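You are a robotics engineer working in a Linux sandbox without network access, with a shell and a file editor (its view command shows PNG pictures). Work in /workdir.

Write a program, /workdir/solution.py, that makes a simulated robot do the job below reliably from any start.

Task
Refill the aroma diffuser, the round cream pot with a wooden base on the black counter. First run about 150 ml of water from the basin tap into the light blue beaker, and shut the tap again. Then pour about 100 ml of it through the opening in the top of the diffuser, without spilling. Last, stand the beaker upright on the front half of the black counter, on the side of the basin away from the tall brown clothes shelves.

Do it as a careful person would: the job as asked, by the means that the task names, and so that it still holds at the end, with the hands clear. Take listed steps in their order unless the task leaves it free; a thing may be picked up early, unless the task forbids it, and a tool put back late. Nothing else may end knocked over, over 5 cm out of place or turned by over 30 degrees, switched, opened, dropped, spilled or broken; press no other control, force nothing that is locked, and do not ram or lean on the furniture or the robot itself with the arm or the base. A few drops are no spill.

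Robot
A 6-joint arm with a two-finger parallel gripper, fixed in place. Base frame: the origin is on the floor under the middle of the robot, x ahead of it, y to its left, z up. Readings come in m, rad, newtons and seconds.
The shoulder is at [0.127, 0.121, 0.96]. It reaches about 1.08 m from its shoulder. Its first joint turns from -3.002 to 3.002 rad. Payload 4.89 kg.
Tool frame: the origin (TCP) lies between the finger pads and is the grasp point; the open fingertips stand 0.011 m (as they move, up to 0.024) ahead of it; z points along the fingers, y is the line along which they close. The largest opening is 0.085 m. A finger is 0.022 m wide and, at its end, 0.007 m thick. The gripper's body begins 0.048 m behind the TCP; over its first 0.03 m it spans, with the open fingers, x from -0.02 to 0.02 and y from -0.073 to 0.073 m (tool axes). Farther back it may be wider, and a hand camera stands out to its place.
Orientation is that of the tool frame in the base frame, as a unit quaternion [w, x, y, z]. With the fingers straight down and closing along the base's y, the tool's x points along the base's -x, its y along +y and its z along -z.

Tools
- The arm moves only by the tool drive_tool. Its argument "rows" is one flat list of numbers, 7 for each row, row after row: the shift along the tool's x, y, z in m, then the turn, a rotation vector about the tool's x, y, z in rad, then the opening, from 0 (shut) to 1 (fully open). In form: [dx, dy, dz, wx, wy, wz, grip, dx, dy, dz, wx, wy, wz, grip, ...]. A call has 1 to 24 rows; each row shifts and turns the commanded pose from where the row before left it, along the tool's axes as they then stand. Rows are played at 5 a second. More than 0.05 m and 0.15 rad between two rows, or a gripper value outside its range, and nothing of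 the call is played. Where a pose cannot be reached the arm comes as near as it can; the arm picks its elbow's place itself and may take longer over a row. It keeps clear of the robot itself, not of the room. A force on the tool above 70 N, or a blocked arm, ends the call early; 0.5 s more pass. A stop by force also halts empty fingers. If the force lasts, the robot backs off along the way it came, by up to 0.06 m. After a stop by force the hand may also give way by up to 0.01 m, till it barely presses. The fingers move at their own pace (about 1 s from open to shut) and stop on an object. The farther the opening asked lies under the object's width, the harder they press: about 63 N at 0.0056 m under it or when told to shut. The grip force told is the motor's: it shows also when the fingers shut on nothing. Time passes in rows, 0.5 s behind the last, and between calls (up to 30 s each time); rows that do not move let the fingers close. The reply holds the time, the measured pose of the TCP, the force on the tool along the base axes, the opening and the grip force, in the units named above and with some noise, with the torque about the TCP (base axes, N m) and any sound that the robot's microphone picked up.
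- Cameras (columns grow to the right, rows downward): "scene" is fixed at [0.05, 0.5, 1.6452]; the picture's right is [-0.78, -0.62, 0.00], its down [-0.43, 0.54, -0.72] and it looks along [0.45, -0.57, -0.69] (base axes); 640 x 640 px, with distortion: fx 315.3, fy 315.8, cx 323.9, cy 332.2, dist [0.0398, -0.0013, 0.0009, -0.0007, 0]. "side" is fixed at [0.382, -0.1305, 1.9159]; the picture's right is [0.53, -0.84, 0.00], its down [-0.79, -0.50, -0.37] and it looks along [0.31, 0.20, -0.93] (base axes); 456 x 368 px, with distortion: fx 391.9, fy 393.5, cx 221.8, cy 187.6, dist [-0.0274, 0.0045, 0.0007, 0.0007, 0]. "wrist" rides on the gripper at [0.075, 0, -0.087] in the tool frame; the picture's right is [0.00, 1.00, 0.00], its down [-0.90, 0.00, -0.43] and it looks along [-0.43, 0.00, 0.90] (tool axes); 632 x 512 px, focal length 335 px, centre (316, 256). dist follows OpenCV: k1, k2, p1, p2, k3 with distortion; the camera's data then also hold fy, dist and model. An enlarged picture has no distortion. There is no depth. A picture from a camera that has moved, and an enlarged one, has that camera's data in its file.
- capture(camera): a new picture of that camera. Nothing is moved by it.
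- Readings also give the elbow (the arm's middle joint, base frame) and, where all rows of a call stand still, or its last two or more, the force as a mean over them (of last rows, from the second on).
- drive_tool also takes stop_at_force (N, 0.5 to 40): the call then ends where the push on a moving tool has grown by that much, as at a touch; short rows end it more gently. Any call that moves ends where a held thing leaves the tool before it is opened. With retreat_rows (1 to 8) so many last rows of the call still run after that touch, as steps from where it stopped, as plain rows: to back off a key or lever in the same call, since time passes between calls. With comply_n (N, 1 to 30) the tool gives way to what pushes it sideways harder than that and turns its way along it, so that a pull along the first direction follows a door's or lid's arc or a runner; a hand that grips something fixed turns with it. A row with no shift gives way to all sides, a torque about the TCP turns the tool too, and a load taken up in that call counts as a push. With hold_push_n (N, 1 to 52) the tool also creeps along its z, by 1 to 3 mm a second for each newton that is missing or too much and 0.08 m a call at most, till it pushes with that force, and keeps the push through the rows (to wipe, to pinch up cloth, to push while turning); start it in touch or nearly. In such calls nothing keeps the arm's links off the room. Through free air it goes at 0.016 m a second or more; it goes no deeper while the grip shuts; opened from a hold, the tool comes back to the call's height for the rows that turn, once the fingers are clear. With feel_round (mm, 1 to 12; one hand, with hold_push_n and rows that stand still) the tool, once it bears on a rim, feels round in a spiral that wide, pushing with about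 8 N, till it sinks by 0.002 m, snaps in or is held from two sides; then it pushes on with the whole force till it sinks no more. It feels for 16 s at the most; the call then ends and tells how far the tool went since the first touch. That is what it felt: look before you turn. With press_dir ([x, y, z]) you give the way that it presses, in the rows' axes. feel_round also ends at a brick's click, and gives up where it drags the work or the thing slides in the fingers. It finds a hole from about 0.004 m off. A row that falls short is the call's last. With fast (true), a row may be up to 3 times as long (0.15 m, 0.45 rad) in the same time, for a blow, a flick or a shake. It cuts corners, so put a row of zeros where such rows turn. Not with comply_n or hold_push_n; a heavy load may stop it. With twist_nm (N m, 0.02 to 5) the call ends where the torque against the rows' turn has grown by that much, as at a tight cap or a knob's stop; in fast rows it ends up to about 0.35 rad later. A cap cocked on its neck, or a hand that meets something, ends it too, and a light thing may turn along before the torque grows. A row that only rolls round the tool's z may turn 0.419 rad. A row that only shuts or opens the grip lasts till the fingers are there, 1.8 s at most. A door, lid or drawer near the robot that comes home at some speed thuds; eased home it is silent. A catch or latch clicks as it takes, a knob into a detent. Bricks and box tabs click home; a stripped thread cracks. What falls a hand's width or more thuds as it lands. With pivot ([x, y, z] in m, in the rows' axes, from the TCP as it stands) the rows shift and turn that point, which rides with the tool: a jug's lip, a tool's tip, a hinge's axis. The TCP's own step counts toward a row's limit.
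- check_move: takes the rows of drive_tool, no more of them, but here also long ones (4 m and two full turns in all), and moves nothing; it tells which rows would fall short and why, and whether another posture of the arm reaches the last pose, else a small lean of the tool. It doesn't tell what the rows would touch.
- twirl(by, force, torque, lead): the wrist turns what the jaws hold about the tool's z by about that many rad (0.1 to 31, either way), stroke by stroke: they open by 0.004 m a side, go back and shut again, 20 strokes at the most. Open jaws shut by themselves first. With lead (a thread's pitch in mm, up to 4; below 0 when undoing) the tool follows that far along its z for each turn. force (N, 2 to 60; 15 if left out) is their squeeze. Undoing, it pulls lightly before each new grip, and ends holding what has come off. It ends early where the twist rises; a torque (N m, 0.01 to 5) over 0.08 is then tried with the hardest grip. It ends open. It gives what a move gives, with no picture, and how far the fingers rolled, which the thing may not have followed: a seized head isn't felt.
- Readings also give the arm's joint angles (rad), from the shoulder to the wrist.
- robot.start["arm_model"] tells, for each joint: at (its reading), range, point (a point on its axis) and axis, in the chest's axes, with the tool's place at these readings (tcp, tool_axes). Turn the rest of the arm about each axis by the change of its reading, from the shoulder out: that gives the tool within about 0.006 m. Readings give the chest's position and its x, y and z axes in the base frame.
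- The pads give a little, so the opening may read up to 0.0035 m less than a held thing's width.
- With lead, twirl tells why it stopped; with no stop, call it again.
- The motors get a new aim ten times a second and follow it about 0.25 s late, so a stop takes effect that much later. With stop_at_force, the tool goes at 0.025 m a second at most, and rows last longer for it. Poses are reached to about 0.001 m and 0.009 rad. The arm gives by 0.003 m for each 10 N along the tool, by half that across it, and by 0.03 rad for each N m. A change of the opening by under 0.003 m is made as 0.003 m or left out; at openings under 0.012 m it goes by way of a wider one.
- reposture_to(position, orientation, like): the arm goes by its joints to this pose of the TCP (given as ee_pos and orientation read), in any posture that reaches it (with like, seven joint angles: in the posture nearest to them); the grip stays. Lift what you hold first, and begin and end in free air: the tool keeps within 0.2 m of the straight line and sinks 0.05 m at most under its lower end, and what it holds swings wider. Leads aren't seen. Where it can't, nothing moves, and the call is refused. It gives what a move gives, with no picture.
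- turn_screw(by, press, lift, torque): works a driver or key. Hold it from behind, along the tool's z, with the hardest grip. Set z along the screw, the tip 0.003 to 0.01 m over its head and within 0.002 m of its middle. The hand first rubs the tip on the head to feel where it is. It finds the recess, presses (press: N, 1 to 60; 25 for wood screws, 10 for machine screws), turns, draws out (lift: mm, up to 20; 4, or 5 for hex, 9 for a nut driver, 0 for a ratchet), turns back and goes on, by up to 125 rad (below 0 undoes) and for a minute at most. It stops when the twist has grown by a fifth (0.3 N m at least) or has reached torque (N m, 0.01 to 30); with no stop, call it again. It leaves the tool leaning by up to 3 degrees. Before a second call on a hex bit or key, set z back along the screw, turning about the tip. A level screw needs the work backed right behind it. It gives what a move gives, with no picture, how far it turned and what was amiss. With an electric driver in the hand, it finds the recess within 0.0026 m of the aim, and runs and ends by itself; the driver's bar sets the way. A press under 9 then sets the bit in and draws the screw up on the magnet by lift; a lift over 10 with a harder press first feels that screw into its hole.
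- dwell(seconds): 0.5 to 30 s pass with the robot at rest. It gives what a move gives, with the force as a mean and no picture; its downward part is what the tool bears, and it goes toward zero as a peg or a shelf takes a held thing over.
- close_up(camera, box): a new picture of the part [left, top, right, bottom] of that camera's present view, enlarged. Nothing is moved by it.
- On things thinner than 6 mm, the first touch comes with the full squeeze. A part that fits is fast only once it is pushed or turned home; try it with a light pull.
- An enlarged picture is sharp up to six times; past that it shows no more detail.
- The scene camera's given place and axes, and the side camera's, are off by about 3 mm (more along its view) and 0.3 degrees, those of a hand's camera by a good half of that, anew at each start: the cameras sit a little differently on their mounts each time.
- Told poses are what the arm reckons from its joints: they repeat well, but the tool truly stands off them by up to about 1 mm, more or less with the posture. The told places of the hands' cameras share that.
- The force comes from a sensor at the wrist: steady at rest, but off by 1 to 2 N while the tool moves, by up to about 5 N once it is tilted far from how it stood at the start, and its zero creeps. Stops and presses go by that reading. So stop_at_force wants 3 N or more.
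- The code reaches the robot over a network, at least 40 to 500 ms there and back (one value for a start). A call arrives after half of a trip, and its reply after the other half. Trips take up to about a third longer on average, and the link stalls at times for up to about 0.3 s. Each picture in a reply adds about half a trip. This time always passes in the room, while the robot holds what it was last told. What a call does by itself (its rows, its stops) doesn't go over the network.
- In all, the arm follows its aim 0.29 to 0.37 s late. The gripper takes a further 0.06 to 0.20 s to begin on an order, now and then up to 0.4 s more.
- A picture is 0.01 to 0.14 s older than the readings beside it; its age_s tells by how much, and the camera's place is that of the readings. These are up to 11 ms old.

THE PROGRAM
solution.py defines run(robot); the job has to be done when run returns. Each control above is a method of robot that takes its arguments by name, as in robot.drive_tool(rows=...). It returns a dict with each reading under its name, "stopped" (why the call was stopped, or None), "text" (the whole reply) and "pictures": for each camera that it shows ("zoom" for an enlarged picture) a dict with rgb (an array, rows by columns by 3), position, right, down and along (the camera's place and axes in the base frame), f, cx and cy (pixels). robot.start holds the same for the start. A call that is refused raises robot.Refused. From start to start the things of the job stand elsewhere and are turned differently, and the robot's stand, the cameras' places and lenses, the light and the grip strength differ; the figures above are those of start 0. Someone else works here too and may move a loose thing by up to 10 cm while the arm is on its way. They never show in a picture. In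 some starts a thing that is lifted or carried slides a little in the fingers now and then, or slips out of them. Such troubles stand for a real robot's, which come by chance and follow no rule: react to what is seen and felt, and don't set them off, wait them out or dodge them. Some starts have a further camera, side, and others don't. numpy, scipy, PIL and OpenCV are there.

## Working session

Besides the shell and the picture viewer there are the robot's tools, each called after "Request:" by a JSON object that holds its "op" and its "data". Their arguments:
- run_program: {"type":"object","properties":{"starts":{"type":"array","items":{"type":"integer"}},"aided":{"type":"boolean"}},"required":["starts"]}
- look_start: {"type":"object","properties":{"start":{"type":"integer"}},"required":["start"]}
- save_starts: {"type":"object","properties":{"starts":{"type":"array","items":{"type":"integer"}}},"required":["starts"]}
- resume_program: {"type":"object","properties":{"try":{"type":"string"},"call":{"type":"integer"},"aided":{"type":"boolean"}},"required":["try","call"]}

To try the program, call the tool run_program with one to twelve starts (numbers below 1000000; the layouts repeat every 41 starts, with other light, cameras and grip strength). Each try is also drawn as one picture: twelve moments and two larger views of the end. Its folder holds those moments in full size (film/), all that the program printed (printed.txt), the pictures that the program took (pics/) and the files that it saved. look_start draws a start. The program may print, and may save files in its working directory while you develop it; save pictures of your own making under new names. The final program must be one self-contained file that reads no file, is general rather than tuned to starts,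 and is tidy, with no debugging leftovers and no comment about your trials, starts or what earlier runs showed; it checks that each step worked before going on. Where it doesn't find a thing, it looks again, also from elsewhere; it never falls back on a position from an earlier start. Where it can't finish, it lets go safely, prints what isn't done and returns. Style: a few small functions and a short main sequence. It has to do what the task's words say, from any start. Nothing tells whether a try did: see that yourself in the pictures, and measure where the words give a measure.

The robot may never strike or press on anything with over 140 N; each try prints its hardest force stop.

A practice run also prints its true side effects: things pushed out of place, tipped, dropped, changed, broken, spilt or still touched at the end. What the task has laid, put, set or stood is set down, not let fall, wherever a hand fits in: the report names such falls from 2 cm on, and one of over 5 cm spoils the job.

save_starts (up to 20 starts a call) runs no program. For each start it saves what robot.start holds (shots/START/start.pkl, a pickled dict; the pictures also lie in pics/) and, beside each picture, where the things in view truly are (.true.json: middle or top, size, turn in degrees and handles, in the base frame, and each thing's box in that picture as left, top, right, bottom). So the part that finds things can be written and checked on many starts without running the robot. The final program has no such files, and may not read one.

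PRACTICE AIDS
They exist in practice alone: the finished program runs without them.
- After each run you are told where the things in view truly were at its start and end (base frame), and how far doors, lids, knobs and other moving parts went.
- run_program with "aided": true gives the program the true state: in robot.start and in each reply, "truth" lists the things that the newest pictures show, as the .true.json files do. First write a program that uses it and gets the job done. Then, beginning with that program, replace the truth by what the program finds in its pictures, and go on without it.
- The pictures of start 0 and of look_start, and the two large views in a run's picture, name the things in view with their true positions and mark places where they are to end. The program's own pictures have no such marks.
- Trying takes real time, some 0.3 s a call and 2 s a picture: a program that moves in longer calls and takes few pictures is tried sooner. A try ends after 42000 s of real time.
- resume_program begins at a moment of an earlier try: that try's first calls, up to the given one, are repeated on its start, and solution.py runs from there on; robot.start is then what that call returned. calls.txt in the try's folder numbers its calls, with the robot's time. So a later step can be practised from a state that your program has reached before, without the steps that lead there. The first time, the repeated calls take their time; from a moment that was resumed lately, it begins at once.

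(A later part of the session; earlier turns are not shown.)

```bash
cd /workdir && cat src/core.py
```

```text
"""Refill the aroma diffuser: draw water into the beaker, pour it, and stand the beaker on the counter.

Places are in room axes: the base axes, shifted to lie under the middle of the basin, which is
found first. The beaker and the diffuser are found by fitting their outlines in wrist pictures.
Lengths are in metres, angles in degrees and water in millilitres.
"""
import itertools

import cv2
import numpy as np
from scipy import ndimage
from scipy.optimize import minimize
from scipy.spatial.transform import Rotation

X, Y, UP = np.eye(3)
TO_DRAW, TO_POUR = 150, 100

# The fitted room: boxes as (x, x, y, y, z, z), round posts as (x, y, radius, top).
COUNTER = 0.9
BOXES = np.array([[-0.293, 9, -9, 9, -9, COUNTER],     # counter
                  [-0.403, 9, 0.615, 9, -9, 9],        # side wall
                  [0.222, 9, -9, 9, -9, 9],            # back wall
                  [0.047, 9, -9, 9, 1.345, 9],         # mirror shelf
                  [-9, -0.348, -9, -0.175, -9, 9]])    # clothes shelves
POSTS = [(0.177, 0.28, 0.042, 1.2), (0.122, 0.011, 0.075, 1.05)]    # bottle, tap
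LEVER_PIVOT = np.array([0.181, 0.011, 0.988])
LEVER_TIP, LEVER_GRIP = np.array([0.071, 0.011, 1.025]), np.array([0.083, 0.011, 1.027])
UNDER_TAP = np.array([0.044, 0.011, 0.818])            # the beaker's foot when it catches the stream
HUB = np.array([-0.11, 0.14, 1.16])                    # free air, high enough to carry the beaker over the things
WORKTOP = (-0.27, 0.22), (0.14, 0.59)                  # where loose things can stand
GOAL = (-0.235, 0.325), (-0.055, 0.545)                # front half of the counter, away from the shelves

# The things.
BEAKER_HEIGHT, BEAKER_RADIUS, GRASP_HEIGHT = 0.11, 0.0357, 0.086
BEAKER_INSIDE = (0.0097, BEAKER_HEIGHT), (0.028, 0.0335)    # heights, radii
DIFFUSER_HEIGHT, DIFFUSER_MOUTH = 0.12, 0.0485

# The robot: joint ranges, and the hand as balls (x, y, z, radius) in tool axes.
JOINT_RANGE = np.array([[-2.9, -1.6, 0.25, -1.05, 0.3, -2.95], [2.9, 1.9, 2.7, 4.65, 2.84, 2.95]])
HAND = np.array([(0, side * y, z, r) for side in (1, -1) for y, z, r in
                 [(0.046, 0.003, 0.012), (0.048, -0.018, 0.013), (0.055, -0.04, 0.018),
                  (0.06, -0.065, 0.016), (0.06, -0.085, 0.016), (0.015, -0.068, 0.025)]]
                + [(0, 0, -z, 0.042) for z in (0.115, 0.145, 0.175)]
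                + [(0, 0, -0.21, 0.046), (0, 0, -0.26, 0.048), (0.081, 0, -0.098, 0.021), (-0.04, 0, -0.092, 0.022)])
YAWS = np.arange(-90.0, 121, 10)
TAP_PITCH = 55
AMPLE = 0.025                                          # clearance beyond which more is no better


class Trouble(Exception):
    """A step did not work."""


# ---------------------------------------------------------------- geometry

def unit(v):
    return v / np.linalg.norm(v, axis=-1, keepdims=True)


def turn(axis, degrees):
    angle, skew = np.radians(degrees)[..., None, None], np.cross(np.eye(3), axis)
    return np.eye(3) + np.sin(angle) * skew + (1 - np.cos(angle)) * skew @ skew


def hand(yaw, pitch):
    """Fingers pointing along yaw and pitched down, with the camera beneath them."""
    return turn(UP, yaw) @ turn(Y, 90 + pitch)


def lathe(profile):
    """Points on a round body, given as (radius, height) pairs."""
    ring = turn(UP, np.arange(0, 360, 7.5)) @ X
    return np.concatenate([radius * ring + height * UP for radius, height in profile])


def grid(low, high, step):
    """Points on the counter."""
    xy = np.mgrid[low[0]:high[0] + 1e-6:step, low[1]:high[1] + 1e-6:step].reshape(2, -1).T
    return np.column_stack([xy, np.full(len(xy), COUNTER)])


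BASIN = lathe([(1, 0.002)]) * [0.209, 0.273, 1]
BEAKER = lathe([(0.0297, 0.002), (BEAKER_RADIUS, BEAKER_HEIGHT)])
DIFFUSER = lathe([(0.056, 0.003), (0.06, 0.043), (0.054, 0.1), (0.0495, DIFFUSER_HEIGHT)])


def water_held(tilt=0.0, level=BEAKER_HEIGHT):
    """The water in the tilted beaker when it stands up to this level on the low side."""
    x, z = np.mgrid[-0.0335:0.034:0.0005, 0.01:BEAKER_HEIGHT:0.0005]
    chord = 2 * np.sqrt(np.maximum(np.interp(z, *BEAKER_INSIDE) ** 2 - x ** 2, 0))
    wet = z < level - (np.interp(level, *BEAKER_INSIDE) - x) * np.tan(np.radians(tilt))
    return chord[wet].sum() * 0.0005 ** 2 * 1e6


def posture(p, R):
    """Joint angles for tool poses in base axes, and the corners of the arm from wrist to shoulder."""
    shoulder, along = np.array([0.06, 0, 0.96]), R[..., 2]
    wrist = p - 0.242 * along
    x, y = wrist[..., 0] - shoulder[0], wrist[..., 1]
    q1 = np.arctan2(y, x) - np.arcsin(np.minimum(0.134 / np.hypot(x, y), 1))
    out = turn(UP, np.degrees(q1)) @ X
    left = np.cross(UP, out)
    link = unit(np.cross(along, left))
    forearm = wrist - 0.1 * link
    far, high = ((forearm - shoulder) * out).sum(-1), forearm[..., 2] - shoulder[2]
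    q3 = np.arccos(np.clip((far ** 2 + high ** 2 - 0.425 ** 2 - 0.392 ** 2) / (2 * 0.425 * 0.392), -1, 1))
    q2 = np.arctan2(far, high) - np.arctan2(0.392 * np.sin(q3), 0.425 + 0.392 * np.cos(q3))
    q4 = (q2 + q3 + np.pi / 2 - np.arctan2((link * out).sum(-1), link[..., 2]) + 1.3) % (2 * np.pi) - 1.3
    q5 = np.arccos((along * left).sum(-1))
    q6 = np.arctan2((link * R[..., 1]).sum(-1), -(link * R[..., 0]).sum(-1))
    elbow = shoulder + 0.425 * (np.sin(q2)[..., None] * out + np.cos(q2)[..., None] * UP)
    corners = [wrist, forearm, forearm - 0.14 * left, elbow, elbow + 0.15 * left, shoulder + 0.14 * left]
    return np.stack([q1, q2, q3, q4, q5, q6], -1), corners


def distance(points, posts):
    """How far points lie from the room and from these posts."""
    beyond = [np.maximum(box[::2] - points, points - box[1::2]) for box in BOXES]
    beyond += [np.stack([np.hypot(points[..., 0] - x, points[..., 1] - y) - radius, points[..., 2] - top], -1)
               for x, y, radius, top in posts]
    return np.min([np.linalg.norm(np.maximum(b, 0), axis=-1) for b in beyond], 0)


def grasp_way(foot, R):
    """Tool places for taking up or leaving the beaker: standing off, halfway, grasping, lifted."""
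    grasp, back = foot + GRASP_HEIGHT * UP, 0.03 * UP - 0.09 * R[..., 2]
    return np.stack([grasp + back, grasp + back / 2, grasp + 0 * back, grasp + 0 * back + 0.15 * UP], -2)


# ---------------------------------------------------------------- seeing

class View:
    """A wrist picture, as brightness, blueness and creaminess, with a mask of what the hand does not hide."""

    def __init__(self, picture, origin):
        self.eye = picture["position"] - origin
        self.axes = np.array([picture["right"], picture["down"], picture["along"]])
        self.f, self.centre = picture["f"], np.array([picture["cx"], picture["cy"]]) - 0.5
        logs = cv2.GaussianBlur(np.log(picture["rgb"].astype(np.float32) + 12), (0, 0), 0.8)
        self.bright, self.blue = logs.mean(2), 3 * (logs[..., 1:].mean(2) - logs[..., 0])
        self.cream = self.bright - 0.5 * self.blue
        y, x = (np.indices(self.bright.shape) - self.centre[::-1, None, None]) / self.f
        self.free = 1.0 - ((y > 0.115) & (abs(x) > 0.3) | (y > 0.66))

    def project(self, points):
        local = (points - self.eye) @ self.axes.T
        return self.centre + self.f * local[..., :2] / np.maximum(local[..., 2:], 0.02)

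    def hull(self, body):
        return cv2.convexHull(self.project(body).astype(np.float32))[:, 0]

    def covered(self, body):
        return cv2.fillConvexPoly(np.zeros(self.free.shape), self.hull(body).round().astype(np.int32), 1)

    def match(self, body, image=None, slack=0.0):
        """How much higher the image is inside the body's outline than outside it, 1 at best.

        Without an image, any sharp change of colour along the outline counts.
        """
        hull = self.hull(body)
        hull = np.vstack([hull, hull[:1]])
        run = np.r_[0, np.cumsum(np.linalg.norm(np.diff(hull, axis=0), axis=1))]
        outline = np.column_stack([np.interp(np.arange(160) * run[-1] / 160, run, column) for column in hull.T])
        outward = unit(np.roll(outline, -1, 0) - np.roll(outline, 1, 0))[:, ::-1] * [1, -1]
        gap = max(1.2, slack * self.f / np.linalg.norm(body[0] - self.eye))
        pixels = np.stack([outline - gap * outward, outline + gap * outward]).transpose(2, 0, 1)[::-1]
        seen = ndimage.map_coordinates(self.free, pixels, order=0).min(0) > 0

        def drop(values):
            return np.subtract(*ndimage.map_coordinates(values, pixels, order=1))
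        contrast = np.hypot(drop(self.bright), drop(self.blue) / 2) if image is None else drop(image)
        return np.tanh(2 * contrast[seen]).sum() / max(seen.sum(), 60)

    def fit(self, shape, image, x, reach):
        """Adjust x until shape(x) fits: by the image first, then by edges. x[2] is a height, best left at 0."""
        for step, colour in ((reach, image), (reach / 2, image), (0.001, None), (0.0004, None)):
            simplex = x + step * np.vstack([0 * x, np.eye(len(x))])
            x = minimize(lambda x: (x[2] / 0.015) ** 2 - self.match(shape(x), colour, 0.8 * step), x,
                         method="Nelder-Mead", options=dict(initial_simplex=simplex, xatol=1e-4, fatol=1e-3)).x
        return x, (self.match(shape(x), image, 0.003) + self.match(shape(x))) / 2

    def locate(self, body, image, low, high, least, step=0.016):
        """Where the body stands on the counter between these corners, or None if it isn't seen."""
        places = sorted(grid(low, high, step), key=lambda place: -self.match(body + place, image, 0.6 * step))
        fits = [self.fit(lambda x: body + x + COUNTER * UP, image, place * [1, 1, 0], step / 2) for place in places[:4]]
        self.best, self.quality = max(fits, key=lambda fit: fit[1])
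        return np.array([*self.best[:2], COUNTER]) if self.quality > least else None

    def clutter(self):
        """Points on the counter where something thin and pale lies, such as the cord."""
        places = grid((GOAL[0][0] - 0.04, GOAL[0][1] - 0.06), (GOAL[1][0] + 0.06, GOAL[1][1] + 0.05), 0.003)
        pale = cv2.morphologyEx(self.bright, cv2.MORPH_TOPHAT, np.ones((15, 15))) * self.free
        return places[ndimage.map_coordinates(pale, self.project(places + 0.004 * UP).T[::-1], order=1) > 0.5]


# ---------------------------------------------------------------- moving

class Arm:
    """The robot in room axes, with what it knows of the things about it."""

    def __init__(self, robot):
        self.robot, self.reply, self.origin, self.opening = robot, robot.start, np.zeros(3), 1.0
        self.beaker = self.diffuser = self.clutter = self.water = self.lever_shut = None
        self.held = None            # (pitch at which the beaker is upright, its foot in tool axes)
        self.tap_open = False

    @property
    def p(self):
        return self.reply["ee_pos"] - self.origin

    @property
    def R(self):
        return Rotation.from_quat(np.roll(self.reply["orientation"], -1)).as_matrix()

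    def holding(self, foot, R):
        """The tool pose that puts the held beaker's foot here."""
        return foot - R @ self.held[1], R

    def held_body(self, pitch, foot):
        return self.p + (BEAKER @ hand(0, pitch) + foot) @ self.R.T

    def look(self):
        return View(self.robot.capture(camera="wrist")["pictures"]["wrist"], self.origin)

    def clearance(self, p, R, mind_beaker=True):
        """The least room that arm and hand have along ways of poses; negative where a pose is out of reach."""
        p, R = np.broadcast_arrays(p[..., None], R)
        q, corners = posture(p[..., 0] + self.origin, R)
        balls, posts = HAND, list(POSTS)
        if self.diffuser is not None:
            posts += [(*self.diffuser[:2], 0.063, COUNTER + 0.085), (*self.diffuser[:2], 0.05, COUNTER + DIFFUSER_HEIGHT)]
        if mind_beaker and self.held:
            axis = self.held[1] + np.outer([0.025, 0.055, 0.085], UP @ hand(0, self.held[0]))
            balls = np.vstack([HAND, np.column_stack([axis, [0.036] * 3])])
        elif mind_beaker and self.beaker is not None:
            posts.append((*self.beaker[:2], BEAKER_RADIUS, COUNTER + BEAKER_HEIGHT))
        room = (distance((p[..., :1] + R @ balls[:, :3].T).swapaxes(-1, -2), posts) - balls[:, 3]).min(-1)
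        for a, b, count, radius in zip(corners, corners[1:], (3, 4, 8, 3, 6), (0.048, 0.048, 0.047, 0.062, 0.058)):
            room = np.minimum(room, distance(np.linspace(a, b, count) - self.origin, posts).min(0) - radius)
        return np.where(((q > JOINT_RANGE[0]) & (q < JOINT_RANGE[1])).all(-1), room, -1).min(-1)

    def steps(self, poses, step):
        """The way through these poses, cut into steps that fit a row."""
        way = [(self.p, self.R)]
        for p, R in poses:
            p0, R0 = way[-1]
            spin = Rotation.from_matrix(R0.T @ R).as_rotvec()
            count = int(max(np.linalg.norm(p - p0) / step, np.linalg.norm(spin) / 0.135)) + 1
            way += [(p0 + (p - p0) * t, R0 @ Rotation.from_rotvec(spin * t).as_matrix())
                    for t in np.arange(1, count + 1) / count]
        return way

    def drive(self, rows, **options):
        self.reply = self.robot.drive_tool(rows=[float(v) for row in rows for v in (*row, self.opening)], **options)
        return self.reply["stopped"]

    def move(self, *poses, step=0.03, **options):
        """Go through the poses; tells whether a touch that was asked for ended the move."""
        way = self.steps(poses, step)
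        rows = [(*(p - p0) @ R0, *Rotation.from_matrix(R0.T @ R).as_rotvec()) for (p0, R0), (p, R) in zip(way, way[1:])]
        for first in range(0, len(rows), 24):
            stopped = self.drive(rows[first:first + 24], **options)
            if self.held and not 0.06 < self.reply["grip_width"] < 0.076:
                self.held = self.beaker = None
                raise Trouble("the beaker slipped out of the fingers")
            if stopped and not options:
                raise Trouble(stopped)
            if stopped:
                return True
        return False

    def grip(self, opening):
        self.opening = opening
        self.drive([np.zeros(6)])
        return self.reply["grip_width"]

    def travel(self, p, R):
        """Go to a pose by the simplest way that has room: straight, over the things, or by the hub."""
        rise, fall = [(np.maximum(place, [-9, -9, HUB[2]]), axes) for place, axes in ((self.p, self.R), (p, R))]
        pitch = -np.degrees(np.arcsin(np.clip(R[2, 2], -1, 1)))
        routes = [[], [rise, fall]] + [[rise, (HUB + up * UP, hand(0, pitch)), fall] for up in (0, 0.08)]
        ways = [self.steps(route + [(p, R)], 0.02) for route in routes]
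        room = np.array([self.clearance(*map(np.array, zip(*way))) for way in ways])
        cramped = max(0.004 - self.clearance(self.p[None], self.R[None]), 0)
        self.move(*routes[choose(room + cramped, np.arange(len(routes)) * 0.002)], (p, R))
        if np.linalg.norm(self.p - p) > 0.004:
            self.move((p, R))
        if np.linalg.norm(self.p - p) > 0.004:
< truncated lines 290-326 >
...ce), hand(0, 90))
        view = arm.look()
        if beaker is None:
            beaker = view.locate(BEAKER, view.blue, *WORKTOP, 0.55)
        if diffuser is None:
            diffuser, arm.clutter = view.locate(DIFFUSER, view.cream, *WORKTOP, 0.45), view.clutter()
        if beaker is not None and diffuser is not None:
            arm.beaker, arm.diffuser = beaker, diffuser
            return
    raise Trouble("no upright beaker was found" if beaker is None else "the diffuser was not found")


def near(place, reach):
    return place[:2] - reach, place[:2] + reach


def measure_water(arm):
    """Look into the standing beaker and tell how much it holds, from the edge of the water's grey surface."""
    for _ in range(3):
        survey(arm)
        R = hand(YAWS, 90)
        p = arm.beaker + 0.2 * UP + 0.012 * R[..., 0]
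        best = choose(arm.clearance(p[:, None], R[:, None]), abs(YAWS) * 1e-4)
        arm.travel(p[best], R[best])
        view = arm.look()
        seen = view.locate(BEAKER, view.blue, *near(arm.beaker, 0.016), 0.6)
        if seen is not None and np.linalg.norm(seen - arm.beaker) < 0.015:
            break
    else:
        raise Trouble("the beaker was not seen from above")
    foot = view.best + COUNTER * UP
    view.free *= view.covered(lathe([(0.031, BEAKER_HEIGHT)]) + foot)
    levels = np.arange(0.01, 0.1, 0.00025)
    scores = [view.match(lathe([(np.interp(h, *BEAKER_INSIDE), h)]) + foot, -view.blue) for h in levels]
    arm.level_log = levels[np.argmax(scores)], max(scores)
    arm.beaker, arm.water = seen, water_held(level=levels[np.argmax(scores)]) if max(scores) > 0.45 else 0.0
    return arm.water


def check_hold(arm):
    """See how the beaker sits in the fingers now."""
    view, (pitch, foot) = arm.look(), arm.held
    middle = foot + 0.06 * UP @ hand(0, pitch)

    def hold(x):
        upright = hand(0, pitch + 1000 * x[2])
        return pitch + 1000 * x[2], middle + (x[[0, 1, 3]] - 0.06 * UP) @ upright
    fits = [view.fit(lambda x: arm.held_body(*hold(x)), view.blue, np.zeros(4), reach) for reach in (0.003, 0.012)]
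    best, view.quality = max(fits, key=lambda fit: fit[1])
    if view.quality < 0.4:
        raise Trouble("the beaker is not seen in the fingers")
    arm.held = hold(best * [1, 0, 1, 1])
    return view


# ---------------------------------------------------------------- handling the beaker

def grasp_room(arm, feet, pitch):
    """The room for grasping at each of these places, from each of YAWS."""
    R = hand(YAWS, pitch)
    return arm.clearance(grasp_way(feet[..., None, :], R), R[:, None], mind_beaker=False)


def pick_up(arm, pitch):
    """Take the beaker by its upper wall, looking again on the way in case it has been moved."""
    arm.opening = 1.0
    for _ in range(5):
        if arm.beaker is None:
            survey(arm)
        planned = arm.beaker
        R = hand(YAWS[choose(grasp_room(arm, planned, pitch), abs(YAWS) * 1e-4)], pitch)
        arm.travel(grasp_way(planned, R)[0], R)
        view = arm.look()
        arm.beaker = view.locate(BEAKER, view.blue, *near(planned, 0.032), 0.55)
        if arm.beaker is None or np.linalg.norm(arm.beaker - planned) > 0.012:
            continue
        standoff, _, grasp, _ = grasp_way(arm.beaker, R)
        arm.move((standoff, R), (grasp, R), step=0.02)
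        view = arm.look()
        seen = view.locate(BEAKER, view.blue, *near(arm.beaker, 0), 0.4)
        if seen is not None and np.linalg.norm(seen - arm.beaker) < 0.006 and 0.064 < arm.grip(0.7) < 0.074:
            arm.held, arm.beaker = (pitch, (seen - arm.p) @ arm.R * [1, 0, 1]), None
            arm.move((grasp + 0.15 * UP, R), step=0.02)
            check_hold(arm)
            return
        arm.grip(1.0)
        arm.move((standoff, R), step=0.02)
        arm.beaker = None
    raise Trouble("the beaker could not be grasped")


def free_spot(arm, pitches):
    """A clear place on the front half of the counter where the hand has room at these pitches."""
    spots = grid(*GOAL, 0.02)
    room = np.min([grasp_room(arm, spots, pitch).max(-1) for pitch in pitches], 0)
    room = np.minimum(room, np.linalg.norm(spots - arm.diffuser, axis=1) - 0.1)
    for point in arm.clutter:
        room = np.minimum(room, np.linalg.norm(spots - point, axis=1) - 0.032)
    return spots[choose(room, 0.02 * np.linalg.norm(spots[:, :2] - np.mean(GOAL, 0), axis=1))]


def put_down(arm, spot):
    """Lower the beaker until the counter bears it, let go, and see that it stands."""
    yaw = YAWS[choose(grasp_room(arm, spot, arm.held[0]), abs(YAWS) * 1e-4)]
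    arm.travel(*arm.holding(spot + 0.15 * UP, hand(yaw, arm.held[0])))
    arm.move(arm.holding(spot + 0.03 * UP, hand(yaw, arm.held[0])), step=0.02)
    check_hold(arm)
    R = hand(yaw, arm.held[0])
    arm.move(arm.holding(spot + 0.015 * UP, R), step=0.01)
    if not arm.move(arm.holding(spot - 0.015 * UP, R), step=0.004, stop_at_force=4):
        raise Trouble("the counter was not felt under the beaker")
    arm.held = None
    arm.grip(1.0)
    arm.move((grasp_way(spot, R)[0], R), step=0.02)
    view = arm.look()
    arm.beaker = view.locate(BEAKER, view.blue, *near(spot, 0.016), 0.55)
    if arm.beaker is None:
        raise Trouble("the beaker is not standing where it was put")


# ---------------------------------------------------------------- the tap

def swung(p, angle):
    """Where a point of the lever gets to when the lever is lifted by this angle."""
    return LEVER_PIVOT + turn(Y, angle) @ (p - LEVER_PIVOT)


def elevation(p):
    return np.degrees(np.arctan2(p[2] - LEVER_PIVOT[2], LEVER_PIVOT[0] - p[0]))


def see_lever(arm):
    """How far the lever is lifted from where it was first seen, by the dark end of its rod."""
    view, end = arm.look(), lathe([(0.0065, 0)]) @ turn(Y, 90)

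    def shape(x):
        return swung(LEVER_TIP + end, 500 * x[1]) + x[0] * Y + x[2] * X
    guesses = [np.array([y, angle / 500, 0]) for y in np.arange(-0.008, 0.009, 0.002) for angle in range(-2, 16)]
    guess = max(guesses, key=lambda x: view.match(shape(x), -view.bright, 0.0015))
    x, quality = view.fit(shape, -view.bright, guess, 0.001)
    arm.lever_log = x, quality
    if quality < 0.4:
        raise Trouble("the tap's lever is not seen")
    if arm.lever_shut is None:
        arm.lever_shut = 500 * x[1]
    return 500 * x[1] - arm.lever_shut


def swing_lever(arm, now, goal):
    """Pinch the lever and swing it, making up for what the arm gives; a goal of 0 presses it home."""
    standoff = arm.p, arm.R
    arm.move((swung(LEVER_GRIP, now), hand(0, TAP_PITCH + now)), step=0.02)
    if 0.008 < arm.grip(0.0) < 0.02:
        start, change = arm.p, (goal or -1) - now
        for _ in range(5):
            arm.move((swung(start, change), hand(0, TAP_PITCH + now + change)), step=0.003, stop_at_force=40)
            if (goal - now - elevation(arm.p) + elevation(start)) * np.sign(change) < 0.2:
                break
    arm.grip(0.5)
    arm.move(standoff, step=0.02)


def set_tap(arm, angle):
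    """Bring the lever to this angle, and see that it is there."""
    R = hand(0, TAP_PITCH)
    arm.opening, arm.tap_open = 0.5, True
    arm.travel(LEVER_GRIP - 0.1 * R[:, 2], R)
    arm.move((LEVER_GRIP - 0.07 * R[:, 2], R))
    for _ in range(4):
        now = see_lever(arm)
        if abs(now - angle) < 1 if angle else now < 0.6:
            arm.tap_open = angle > 0
            arm.move((LEVER_GRIP - 0.1 * R[:, 2], R))
            return
        swing_lever(arm, now, angle)
    raise Trouble("the tap's lever does not go where it should")


def catch_water(arm, amount):
    """Hold the beaker in the stream; its gain in weight tells the flow, and so how long to stay."""
    def pose(back, up):
        return arm.holding(UNDER_TAP - back * X + up * UP, hand(0, arm.held[0]))
    way_out = pose(0.07, 0), pose(0.11, 0.15)
    arm.travel(*way_out[1])
    try:
        arm.move(way_out[0])
        check_hold(arm)
        arm.move(pose(0.07, 0), pose(0, 0), step=0.02)
        entered, times, weights, left, flow = arm.reply["clock"], [], [], np.inf, 0.0
        while left > 2.4 and (len(times) < 5 or flow > 2):
            reply = arm.robot.dwell(seconds=1)
            times.append(reply["clock"] - entered)
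            weights.append(-reply["mean force"][2] / 0.00981)
            if len(times) > 1:
                flow = max(np.polyfit(times, weights, 1)[0], 0.1)
                left = amount / flow - times[-1] - 1.5
        if 0.6 < left <= 2.4:
            arm.robot.dwell(seconds=max(left - 0.7, 0.5))
        arm.fill_log = flow, times, weights, left
    finally:
        arm.move(*way_out, step=0.02)


# ---------------------------------------------------------------- pouring

def pour_poses(arm, hold, heading, swing, tilts):
    """Tool poses that tip the beaker toward heading, with its lip kept low over the diffuser's opening."""
    past, t = 0.008, np.radians(tilts)
    above = 0.008 + np.minimum((DIFFUSER_MOUTH + past) * np.tan(np.radians(87) - t), BEAKER_HEIGHT * np.cos(t))
    lip = arm.diffuser + past * turn(UP, heading) @ X + (DIFFUSER_HEIGHT + above)[:, None] * UP
    tipped = turn(UP, heading) @ turn(Y, tilts)
    R = tipped @ hand(swing, hold[0])
    return lip - tipped @ [BEAKER_RADIUS, 0, BEAKER_HEIGHT] - R @ hold[1], R


def pour_room(arm, hold):
    """All ways of pouring as (heading, swing of the hand from it), with the room that each has."""
    ways = np.array(list(itertools.product(range(-120, 121, 15), range(-45, 46, 15))), float)
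    p, R = pour_poses(arm, hold, ways[:, :1], ways[:, 1:], np.arange(0.0, 81, 10))
    return ways, arm.clearance(p, R, mind_beaker=False)


def pouring_pitch(arm):
    """The pitch of grasp that has room both for taking the beaker and for pouring."""
    pitches = np.array([35, 45, 55])
    room = [min(grasp_room(arm, arm.beaker, pitch).max(),
                pour_room(arm, (pitch, -GRASP_HEIGHT * UP @ hand(0, pitch)))[1].max()) for pitch in pitches]
    return pitches[choose(room, pitches * 1e-4)]


def sight_diffuser(arm, reach):
    """Look past the held beaker for the diffuser, within this reach of where it stood."""
    view = check_hold(arm)
    view.free *= 1 - cv2.dilate(view.covered(arm.held_body(*arm.held)), np.ones((15, 15)))
    return view.locate(DIFFUSER, view.cream, *near(arm.diffuser, reach), 0.38)


def refind_diffuser(arm):
    """Stand back with the held beaker and look for the diffuser beside it, from one side after another."""
    for bearing, aside in itertools.product((45, 0, 75), (-28, 28)):
        R = hand(bearing - aside, arm.held[0])
        p = arm.diffuser + 0.27 * UP - 0.33 * turn(UP, bearing) @ X + 0.113 * turn(UP, bearing - aside) @ X
        if arm.clearance(p[None], R[None]) > 0.015:
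            arm.travel(p, R)
            seen = sight_diffuser(arm, 0.112)
            if seen is not None:
                return seen
    raise Trouble("the diffuser was not found again")


def aim(arm):
    """Bring the beaker over the diffuser, wherever that is now; tells the way of pouring."""
    for _ in range(4):
        ways, room = pour_room(arm, arm.held)
        way = ways[choose(room, abs(ways.sum(1)) * 3e-5 + abs(ways[:, 1]) * 1e-4)]
        p, R = pour_poses(arm, arm.held, *way, np.zeros(1))
        arm.travel(p[0] + 0.015 * UP, R[0])
        seen = sight_diffuser(arm, 0)
        if seen is not None and np.linalg.norm(seen - arm.diffuser) < 0.008:
            arm.diffuser = seen
            return way
        arm.diffuser = refind_diffuser(arm)
    raise Trouble("the diffuser is not under the beaker")


def tip(arm, way, to_keep):
    """Tip the beaker and right it in one brisk sweep, since a slow pour dribbles. Some water lags behind."""
    tilts = np.arange(45, 80.1, 0.5)
    end = np.interp(-(to_keep - 20), [-water_held(tilt) for tilt in tilts], tilts)
    arm.pour_log = *way, end
    pour = np.r_[np.linspace(42, end, round((end - 42) / 3) + 1)[1:], [end] * 4, np.linspace(end, 42, 6)[1:]]
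    for sweep in (np.linspace(0, 42, 11), pour, np.linspace(35, 0, 6)):
        arm.move(*zip(*pour_poses(arm, arm.held, *way, sweep)), step=0.045)
    arm.move((arm.p + 0.015 * UP, arm.R))
    check_hold(arm)


# ---------------------------------------------------------------- the job

def draw_water(arm):
    """Run the tap, catch the water, stand the beaker and shut the tap; tells how much the beaker holds."""
    missing = TO_DRAW - measure_water(arm)
    if missing > 20:
        spot = free_spot(arm, (TAP_PITCH, 35))
        set_tap(arm, 5)
        pick_up(arm, TAP_PITCH)
        catch_water(arm, missing)
        put_down(arm, spot)
        set_tap(arm, 0)
        if measure_water(arm) < TO_DRAW - 20:
            raise Trouble("there is too little water in the beaker")
    return arm.water


def pour_water(arm, to_keep):
    """Pour into the diffuser all but this much, and stand the beaker on the counter."""
    if (measure_water(arm) if arm.water is None else arm.water) > to_keep + 20:
        pick_up(arm, pouring_pitch(arm))
        tip(arm, aim(arm), to_keep)
        put_down(arm, free_spot(arm, [arm.held[0]]))
        if measure_water(arm) > to_keep + 20:
            raise Trouble("too little water was poured")


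def leave_beaker(arm):
    """See from above that the beaker stands on the front half of the counter, and move it there if not."""
    for _ in range(3):
        survey(arm)
        if (abs(arm.beaker[:2] - np.mean(GOAL, 0)) < np.ptp(GOAL, axis=0) / 2 + 0.008).all():
            return
        spot = free_spot(arm, [TAP_PITCH])
        pick_up(arm, TAP_PITCH)
        put_down(arm, spot)
    raise Trouble("the beaker does not stay on the front half of the counter")


def make_safe(arm):
    """After a failed step: stand the beaker if it is still held, lift the open hand clear, and shut the tap."""
    arm.water = None
    if arm.held:
        put_down(arm, free_spot(arm, [arm.held[0]]))
    arm.grip(1.0)
    arm.move((arm.p - 0.04 * arm.R[:, 2], arm.R))
    if arm.tap_open:
        set_tap(arm, 0)


def persist(step, arm, *args):
    """Do a step, and after a mishap make things safe and do it again."""
    for _ in range(4):
        try:
            return step(arm, *args)
        except Trouble as trouble:
            print(f"{step.__name__}: {trouble}")
            make_safe(arm)
    raise Trouble("it failed four times")


def run(robot):
    arm = Arm(robot)
    to_do = ["draw the water and shut the tap", "pour into the diffuser", "stand the beaker on the counter"]
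    try:
        find_basin(arm)
        drawn = persist(draw_water, arm)
        to_do.pop(0)
        persist(pour_water, arm, drawn - TO_POUR)
        poured = drawn - arm.water
        to_do.pop(0)
        persist(leave_beaker, arm)
        print(f"Done: drew {drawn:.0f} ml, poured {poured:.0f} ml and stood the beaker on the counter.")
    except (Trouble, robot.Refused) as trouble:
        print(f"Stopped, as {trouble}. Not done: {'; '.join(to_do)}.")
```

```bash
cd /workdir && cat src/debug.py && cat mock.py && cat rl.py && ls runs
```

```text
# ======== development harness ========
import json, sys
_S = {"n": 0, "truth": {}, "arm": None, "log": []}
def _caller():
    f = sys._getframe(2); names = []
    while f and len(names) < 4:
        if f.f_code.co_name not in ("drive", "look", "<genexpr>", "<listcomp>", "wrapped"): names.append(f.f_code.co_name)
        f = f.f_back
    return "<".join(names[:3])
class _Proxy:
    def __init__(s, r): s.r, s.start, s.Refused = r, r.start, r.Refused; s.note(r.start)
    def note(s, rep):
        if "truth" in rep: _S["truth"] = {t["name"]: t for t in rep["truth"]}
    def capture(s, **k):
        rep = s.r.capture(**k); _S["n"] += 1; s.note(rep); a = _S["arm"]
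        _S["log"].append(dict(n=_S["n"], who=_caller(), origin=list(a.origin), truth=_S["truth"], p=list(a.p), R=a.R.tolist(), held=a.held and [float(a.held[0]), list(a.held[1])]))
        json.dump(_S["log"], open("log.json", "w"))
        return rep
    def dwell(s, **k):
        rep = s.r.dwell(**k); _S["n"] += 1; return rep
    def drive_tool(s, **k):
        rep = s.r.drive_tool(**k); _S["n"] += 1; a = _S["arm"]
        print(f'#{_S["n"]} {_caller()} rows {len(k["rows"])//7} p {np.round(rep["ee_pos"]-a.origin,4)} F {rep["ft_force"]} w {rep["grip_width"]} {rep["gripper_force"]} t {rep["clock"]}', rep["stopped"] or "", [l for l in rep["text"].split("\n") if "sound" in l or "heard" in l] or "")
        return rep
_init = Arm.__init__
def _init2(s, r): _init(s, r); _S["arm"] = s
Arm.__init__ = _init2
_locate = View.locate
def _locate2(s, body, image, *a, **k):
    out = _locate(s, body, image, *a, **k); o = _S["arm"].origin
    name = "water beaker" if body is BEAKER else "aroma diffuser" if body is DIFFUSER else "black basin top"
    t = _S["truth"].get(name); err = None
    if t and out is not None:
        err = np.round(1000 * ((out + o)[:2] - (np.array(t["centre"][:2]) if "centre" in t else np.array(t["top"][:2]) + [0.118, -0.4333])), 1)
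    print(f'  SEE #{_S["n"]} {sys._getframe(1).f_code.co_name} {name[6:]} {None if out is None else np.round(out[:2],4)} z {1000*s.best[2]:.1f} q {s.quality:.2f} err {err}')
    return out
View.locate = _locate2
def _wrap(name, after):
    f = globals()[name]
    def wrapped(arm, *a, **k):
        out = f(arm, *a, **k); print(f'  {name.upper()} #{_S["n"]}', after(arm, a, out)); return out
    globals()[name] = wrapped
def _held(arm, a, view):
    t = _S["truth"].get("water beaker"); up = arm.R @ (UP @ hand(0, arm.held[0])); mid = arm.p + arm.origin + arm.R @ arm.held[1] + 0.055 * up
    return f'pitch {arm.held[0]:.1f} foot {np.round(hand(0, arm.held[0]) @ arm.held[1] * 1000, 1)} q {view.quality:.2f} tilt {np.degrees(np.arccos(min(up[2], 1))):.1f}', t and (np.round(1000 * (mid - t["centre"]), 1), t["tilt"])
_wrap("check_hold", _held)
_wrap("measure_water", lambda arm, a, out: (round(float(out), 1), np.round(arm.level_log, 4)))
_wrap("see_lever", lambda arm, a, out: (round(float(out), 2), np.round(arm.lever_log[0] * 1000, 1), round(float(arm.lever_log[1]), 2), _S["truth"].get("basin tap lever", {}).get("now")))
_wrap("catch_water", lambda arm, a, out: [np.round(v, 1) for v in arm.fill_log])
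_wrap("tip", lambda arm, a, out: (round(float(a[1])), np.round(arm.pour_log, 1), round(float(arm.held[0]), 1)))
_wrap("free_spot", lambda arm, a, out: (np.round(out, 3), len(arm.clutter)))
_run = run
def run(robot):
    import builtins
    global print
    lines, short = [], []
    def print(*a):
        line = " ".join(map(str, a)); lines.append(line); open("full.txt", "w").write("\n".join(lines) + "\n")
        if not line.startswith(("#", "  SEE", "  CHECK", "  FREE", "  CATCH")): builtins.print(line)
    _run(_Proxy(robot))
"""Kinematic mock: tests the planning of src/core.py with stubbed vision."""
import sys,time,pickle,importlib,traceback; sys.path.insert(0,'src')
import numpy as np, core as C
from scipy.spatial.transform import Rotation as Rot
from wall import truth,offset
B0=np.array([0.778,-0.2233,0])
class Robot:
    Refused=KeyError
    def __init__(s,i,B,D,o):
        st=pickle.load(open(f'shots/{i}/start.pkl','rb')); s.p=np.array(st['ee_pos']); s.R=C.hand(0,90); s.w=0.085; s.t=0; s.B,s.D,s.o=B,D,o; s.held=None; s.start=s.rep(None); s.minc=9; s.q=None; s.jump=0
    def rep(s,stop): return dict(ee_pos=list(s.p),orientation=list(np.roll(Rot.from_matrix(s.R).as_quat(),1)),grip_width=s.w,clock=s.t,stopped=stop,ft_force=[0,0,0],**{'mean force':[0,0,-s.t*0.085]})
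    def drive_tool(s,rows,**k):
        stop=None; rows=np.reshape(rows,(-1,7)); assert len(rows)<=24
        for r in rows:
            assert np.linalg.norm(r[:3])<=0.05 and np.linalg.norm(r[3:6])<=0.15,r
            s.p=s.p+s.R@r[:3]; s.R=s.R@Rot.from_rotvec(r[3:6]).as_matrix(); s.t+=0.2
            q,_=C.posture(s.p,s.R)
            if s.q is not None: s.jump=max(s.jump,abs(q-s.q).max())
            s.q=q
            if not((q>C.JOINT_RANGE[0]-.05)&(q<C.JOINT_RANGE[1]+.05)).all(): print('   LIMIT',q.round(2),(s.p-s.o).round(3))
            if r[6]==0.7 and s.held is None: s.held=(s.B+s.o-s.p)@s.R
            if r[6]==1: s.held=None
            s.w={0:0.0137,0.7:0.0699}.get(r[6],r[6]*0.085)
            if s.held is not None:
                s.B=s.p+s.R@s.held-s.o
                if k.get('stop_at_force')==4 and s.B[2]<=0.9: stop='touch'; s.B[2]=0.9; break
        s.t+=0.75; return s.rep(stop)
    def dwell(s,seconds): s.t+=seconds+0.75; return s.rep(None)
class FakeView:
    bright='bright'; blue='blue'
    def __init__(s,arm): s.arm=arm; s.free=np.ones((4,4))
    cream=0; best=np.zeros(3)
    def locate(s,body,im,lo,hi,least,step=0):
        r=s.arm.robot
        return (r.o-s.arm.origin+[0,0,.9]) if body is C.BASIN else r.B.copy() if body is C.BEAKER else r.D.copy()
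    def clutter(s,*a): return np.zeros((0,3))
    def covered(s,b): return np.zeros((4,4))
    def match(s,*a): return 1
C.Arm.look=lambda s:FakeView(s)
C.check_hold=lambda arm:FakeView(arm)
mw=C.measure_water
def fake_measure(arm):
    FakeView.blue=0; mw(arm); arm.n=getattr(arm,'n',0)+1; arm.water=[0,150,50,50,50,50][arm.n-1]; return arm.water
C.measure_water=fake_measure
def fake_lever(arm):
    arm.k=getattr(arm,'k',-1)+1; return [0,5,5,0][arm.k%4]
C.see_lever=fake_lever
LOG=[]
ch=C.choose
def choose(room,cost,*a):
    k=ch(room,cost,*a); LOG.append((round(float(np.ravel(room)[k])*1000),sys._getframe(1).f_code.co_name+'<'+sys._getframe(2).f_code.co_name)); return k
C.choose=choose
ARMS=[]; ini=C.Arm.__init__
def init(s,r): ini(s,r); ARMS.append(s)
C.Arm.__init__=init
def one(i,jitter=None):
    th=truth(i); o=offset(i)+B0
    B,D=[np.array([*th[n]['centre'][:2],0.9])-o for n in('water beaker','aroma diffuser')]
    if jitter is not None: B,D=jitter(B,D)
    r=Robot(i,B.copy(),D,o); LOG.clear(); t=time.time()
    try: C.run(r)
    except Exception as e: print('   FAIL',repr(e),[f.name for f in traceback.extract_tb(e.__traceback__)][2:])
    a=ARMS[-1]
    print(i,'B',B[:2].round(2),'D',D[:2].round(2),'end',r.B[:2].round(2),'pour',np.round(getattr(a,'pour_log',0),0),sorted(LOG)[:2],'t',round(r.t),'jump',round(r.jump,2),'cpu',round(time.time()-t,1))
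if __name__=='__main__':
    for i in (map(int,sys.argv[1:]) if sys.argv[1:] else range(41)): one(i)
"""Load the logged wrist views of a run."""
import sys,glob,json; sys.path.insert(0,'src')
import numpy as np,cv2, core as C
from geo import load
from mont import mont
def views(run,who=None):
    log=json.load(open(f'runs/{run}/log.json')); files=sorted(glob.glob(f'runs/{run}/pics/*_wrist.png'))[1:]
    for e,f in zip(log,files):
        if who and not any(e['who'].startswith(w) for w in who.split('|')): continue
        pic=load(f); e['o']=np.array(e['origin']); v=C.View(pic,e['o']); v.rgb=pic['rgb']; e['file']=f; e['p']=np.array(e['p']); e['R']=np.array(e['R']); e['run']=run
        yield e,v
def draw(v,bodies,box=None,k=2,gamma=0.7):
    box=box or (0,0,632,512); box=[int(b) for b in box]
    pad=200; src=np.pad(v.rgb,((pad,pad),(pad,pad),(0,0)))
    im=cv2.resize(src[box[1]+pad:box[3]+pad,box[0]+pad:box[2]+pad,::-1],None,fx=k,fy=k,interpolation=cv2.INTER_CUBIC); im=(255*(im/255.)**gamma).astype(np.uint8)
    for j,b in enumerate(bodies):
        h=v.hull(b); h=np.vstack([h,h[:1]]); run=np.r_[0,np.cumsum(np.linalg.norm(np.diff(h,axis=0),axis=1))]
        for s in np.linspace(0,run[-1],50):
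            u=[np.interp(s,run,c) for c in h.T]; cv2.circle(im,(int((u[0]+.5-box[0])*k),int((u[1]+.5-box[1])*k)),1,[(0,0,255),(0,255,0),(0,255,255),(255,0,255)][j%4],-1)
    return im
def tpos(e,name):
    t=e['truth'].get(name); return None if t is None else np.array([*t['centre'][:2],0.9])-e['o']
004_start0
005_start10
006_start2
007_start2
008_start2
009_start2
010_start2
011_start2
012_start1
012_start11
012_start2
013_start2
014_start2
```

```bash
cd /workdir && sed -n 284,332p src/core.py
```

```text
        cramped = max(0.004 - self.clearance(self.p[None], self.R[None]), 0)
        self.move(*routes[choose(room + cramped, np.arange(len(routes)) * 0.002)], (p, R))
        if np.linalg.norm(self.p - p) > 0.004:
            self.move((p, R))
        if np.linalg.norm(self.p - p) > 0.004:
            raise Trouble("the arm fell short of a pose")


def choose(room, cost):
    """The index of the cheapest option among those with most room."""
    best = np.argmax(np.minimum(room, AMPLE) - cost)
    if np.ravel(room)[best] < 0.002:
        raise Trouble("there is no room for the arm")
    return best


# ---------------------------------------------------------------- finding the things

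def find_basin(arm):
    """Set the room axes: roughly from afar, then from above the basin."""
    for place in ([0.4, -0.1, 1.33], [0.36, -0.2, 1.3], [0.42, 0.0, 1.36]):
        arm.move((np.array(place), hand(0, 90)), step=0.04)
        view = arm.look()
        rough = view.locate(BASIN, view.bright, (0.55, -0.42), (0.92, -0.02), 0.45, step=0.03)
        if rough is not None:
            arm.origin = rough * [1, 1, 0]
            break
    else:
        raise Trouble("the basin was not found")
    arm.travel(np.array([-0.13, 0.013, 1.33]), hand(0, 90))
    view = arm.look()
    exact = view.locate(BASIN, view.bright, (-0.03, -0.03), (0.03, 0.03), 0.45)
    if exact is None:
        raise Trouble("the basin was not found from above")
    arm.origin = arm.origin + exact * [1, 1, 0]


def survey(arm):
    """Find the beaker, the diffuser and the cord from above."""
    arm.opening, beaker, diffuser = 1.0, None, None
    for place in ([-0.15, 0.39, 1.31], [-0.2, 0.3, 1.3], [-0.1, 0.42, 1.25]):
        arm.travel(np.array(place), hand(0, 90))
        view = arm.look()
        if beaker is None:
            beaker = view.locate(BEAKER, view.blue, *WORKTOP, 0.55)
        if diffuser is None:
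            diffuser, arm.clutter = view.locate(DIFFUSER, view.cream, *WORKTOP, 0.45), view.clutter()
        if beaker is not None and diffuser is not None:
            arm.beaker, arm.diffuser = beaker, diffuser
```

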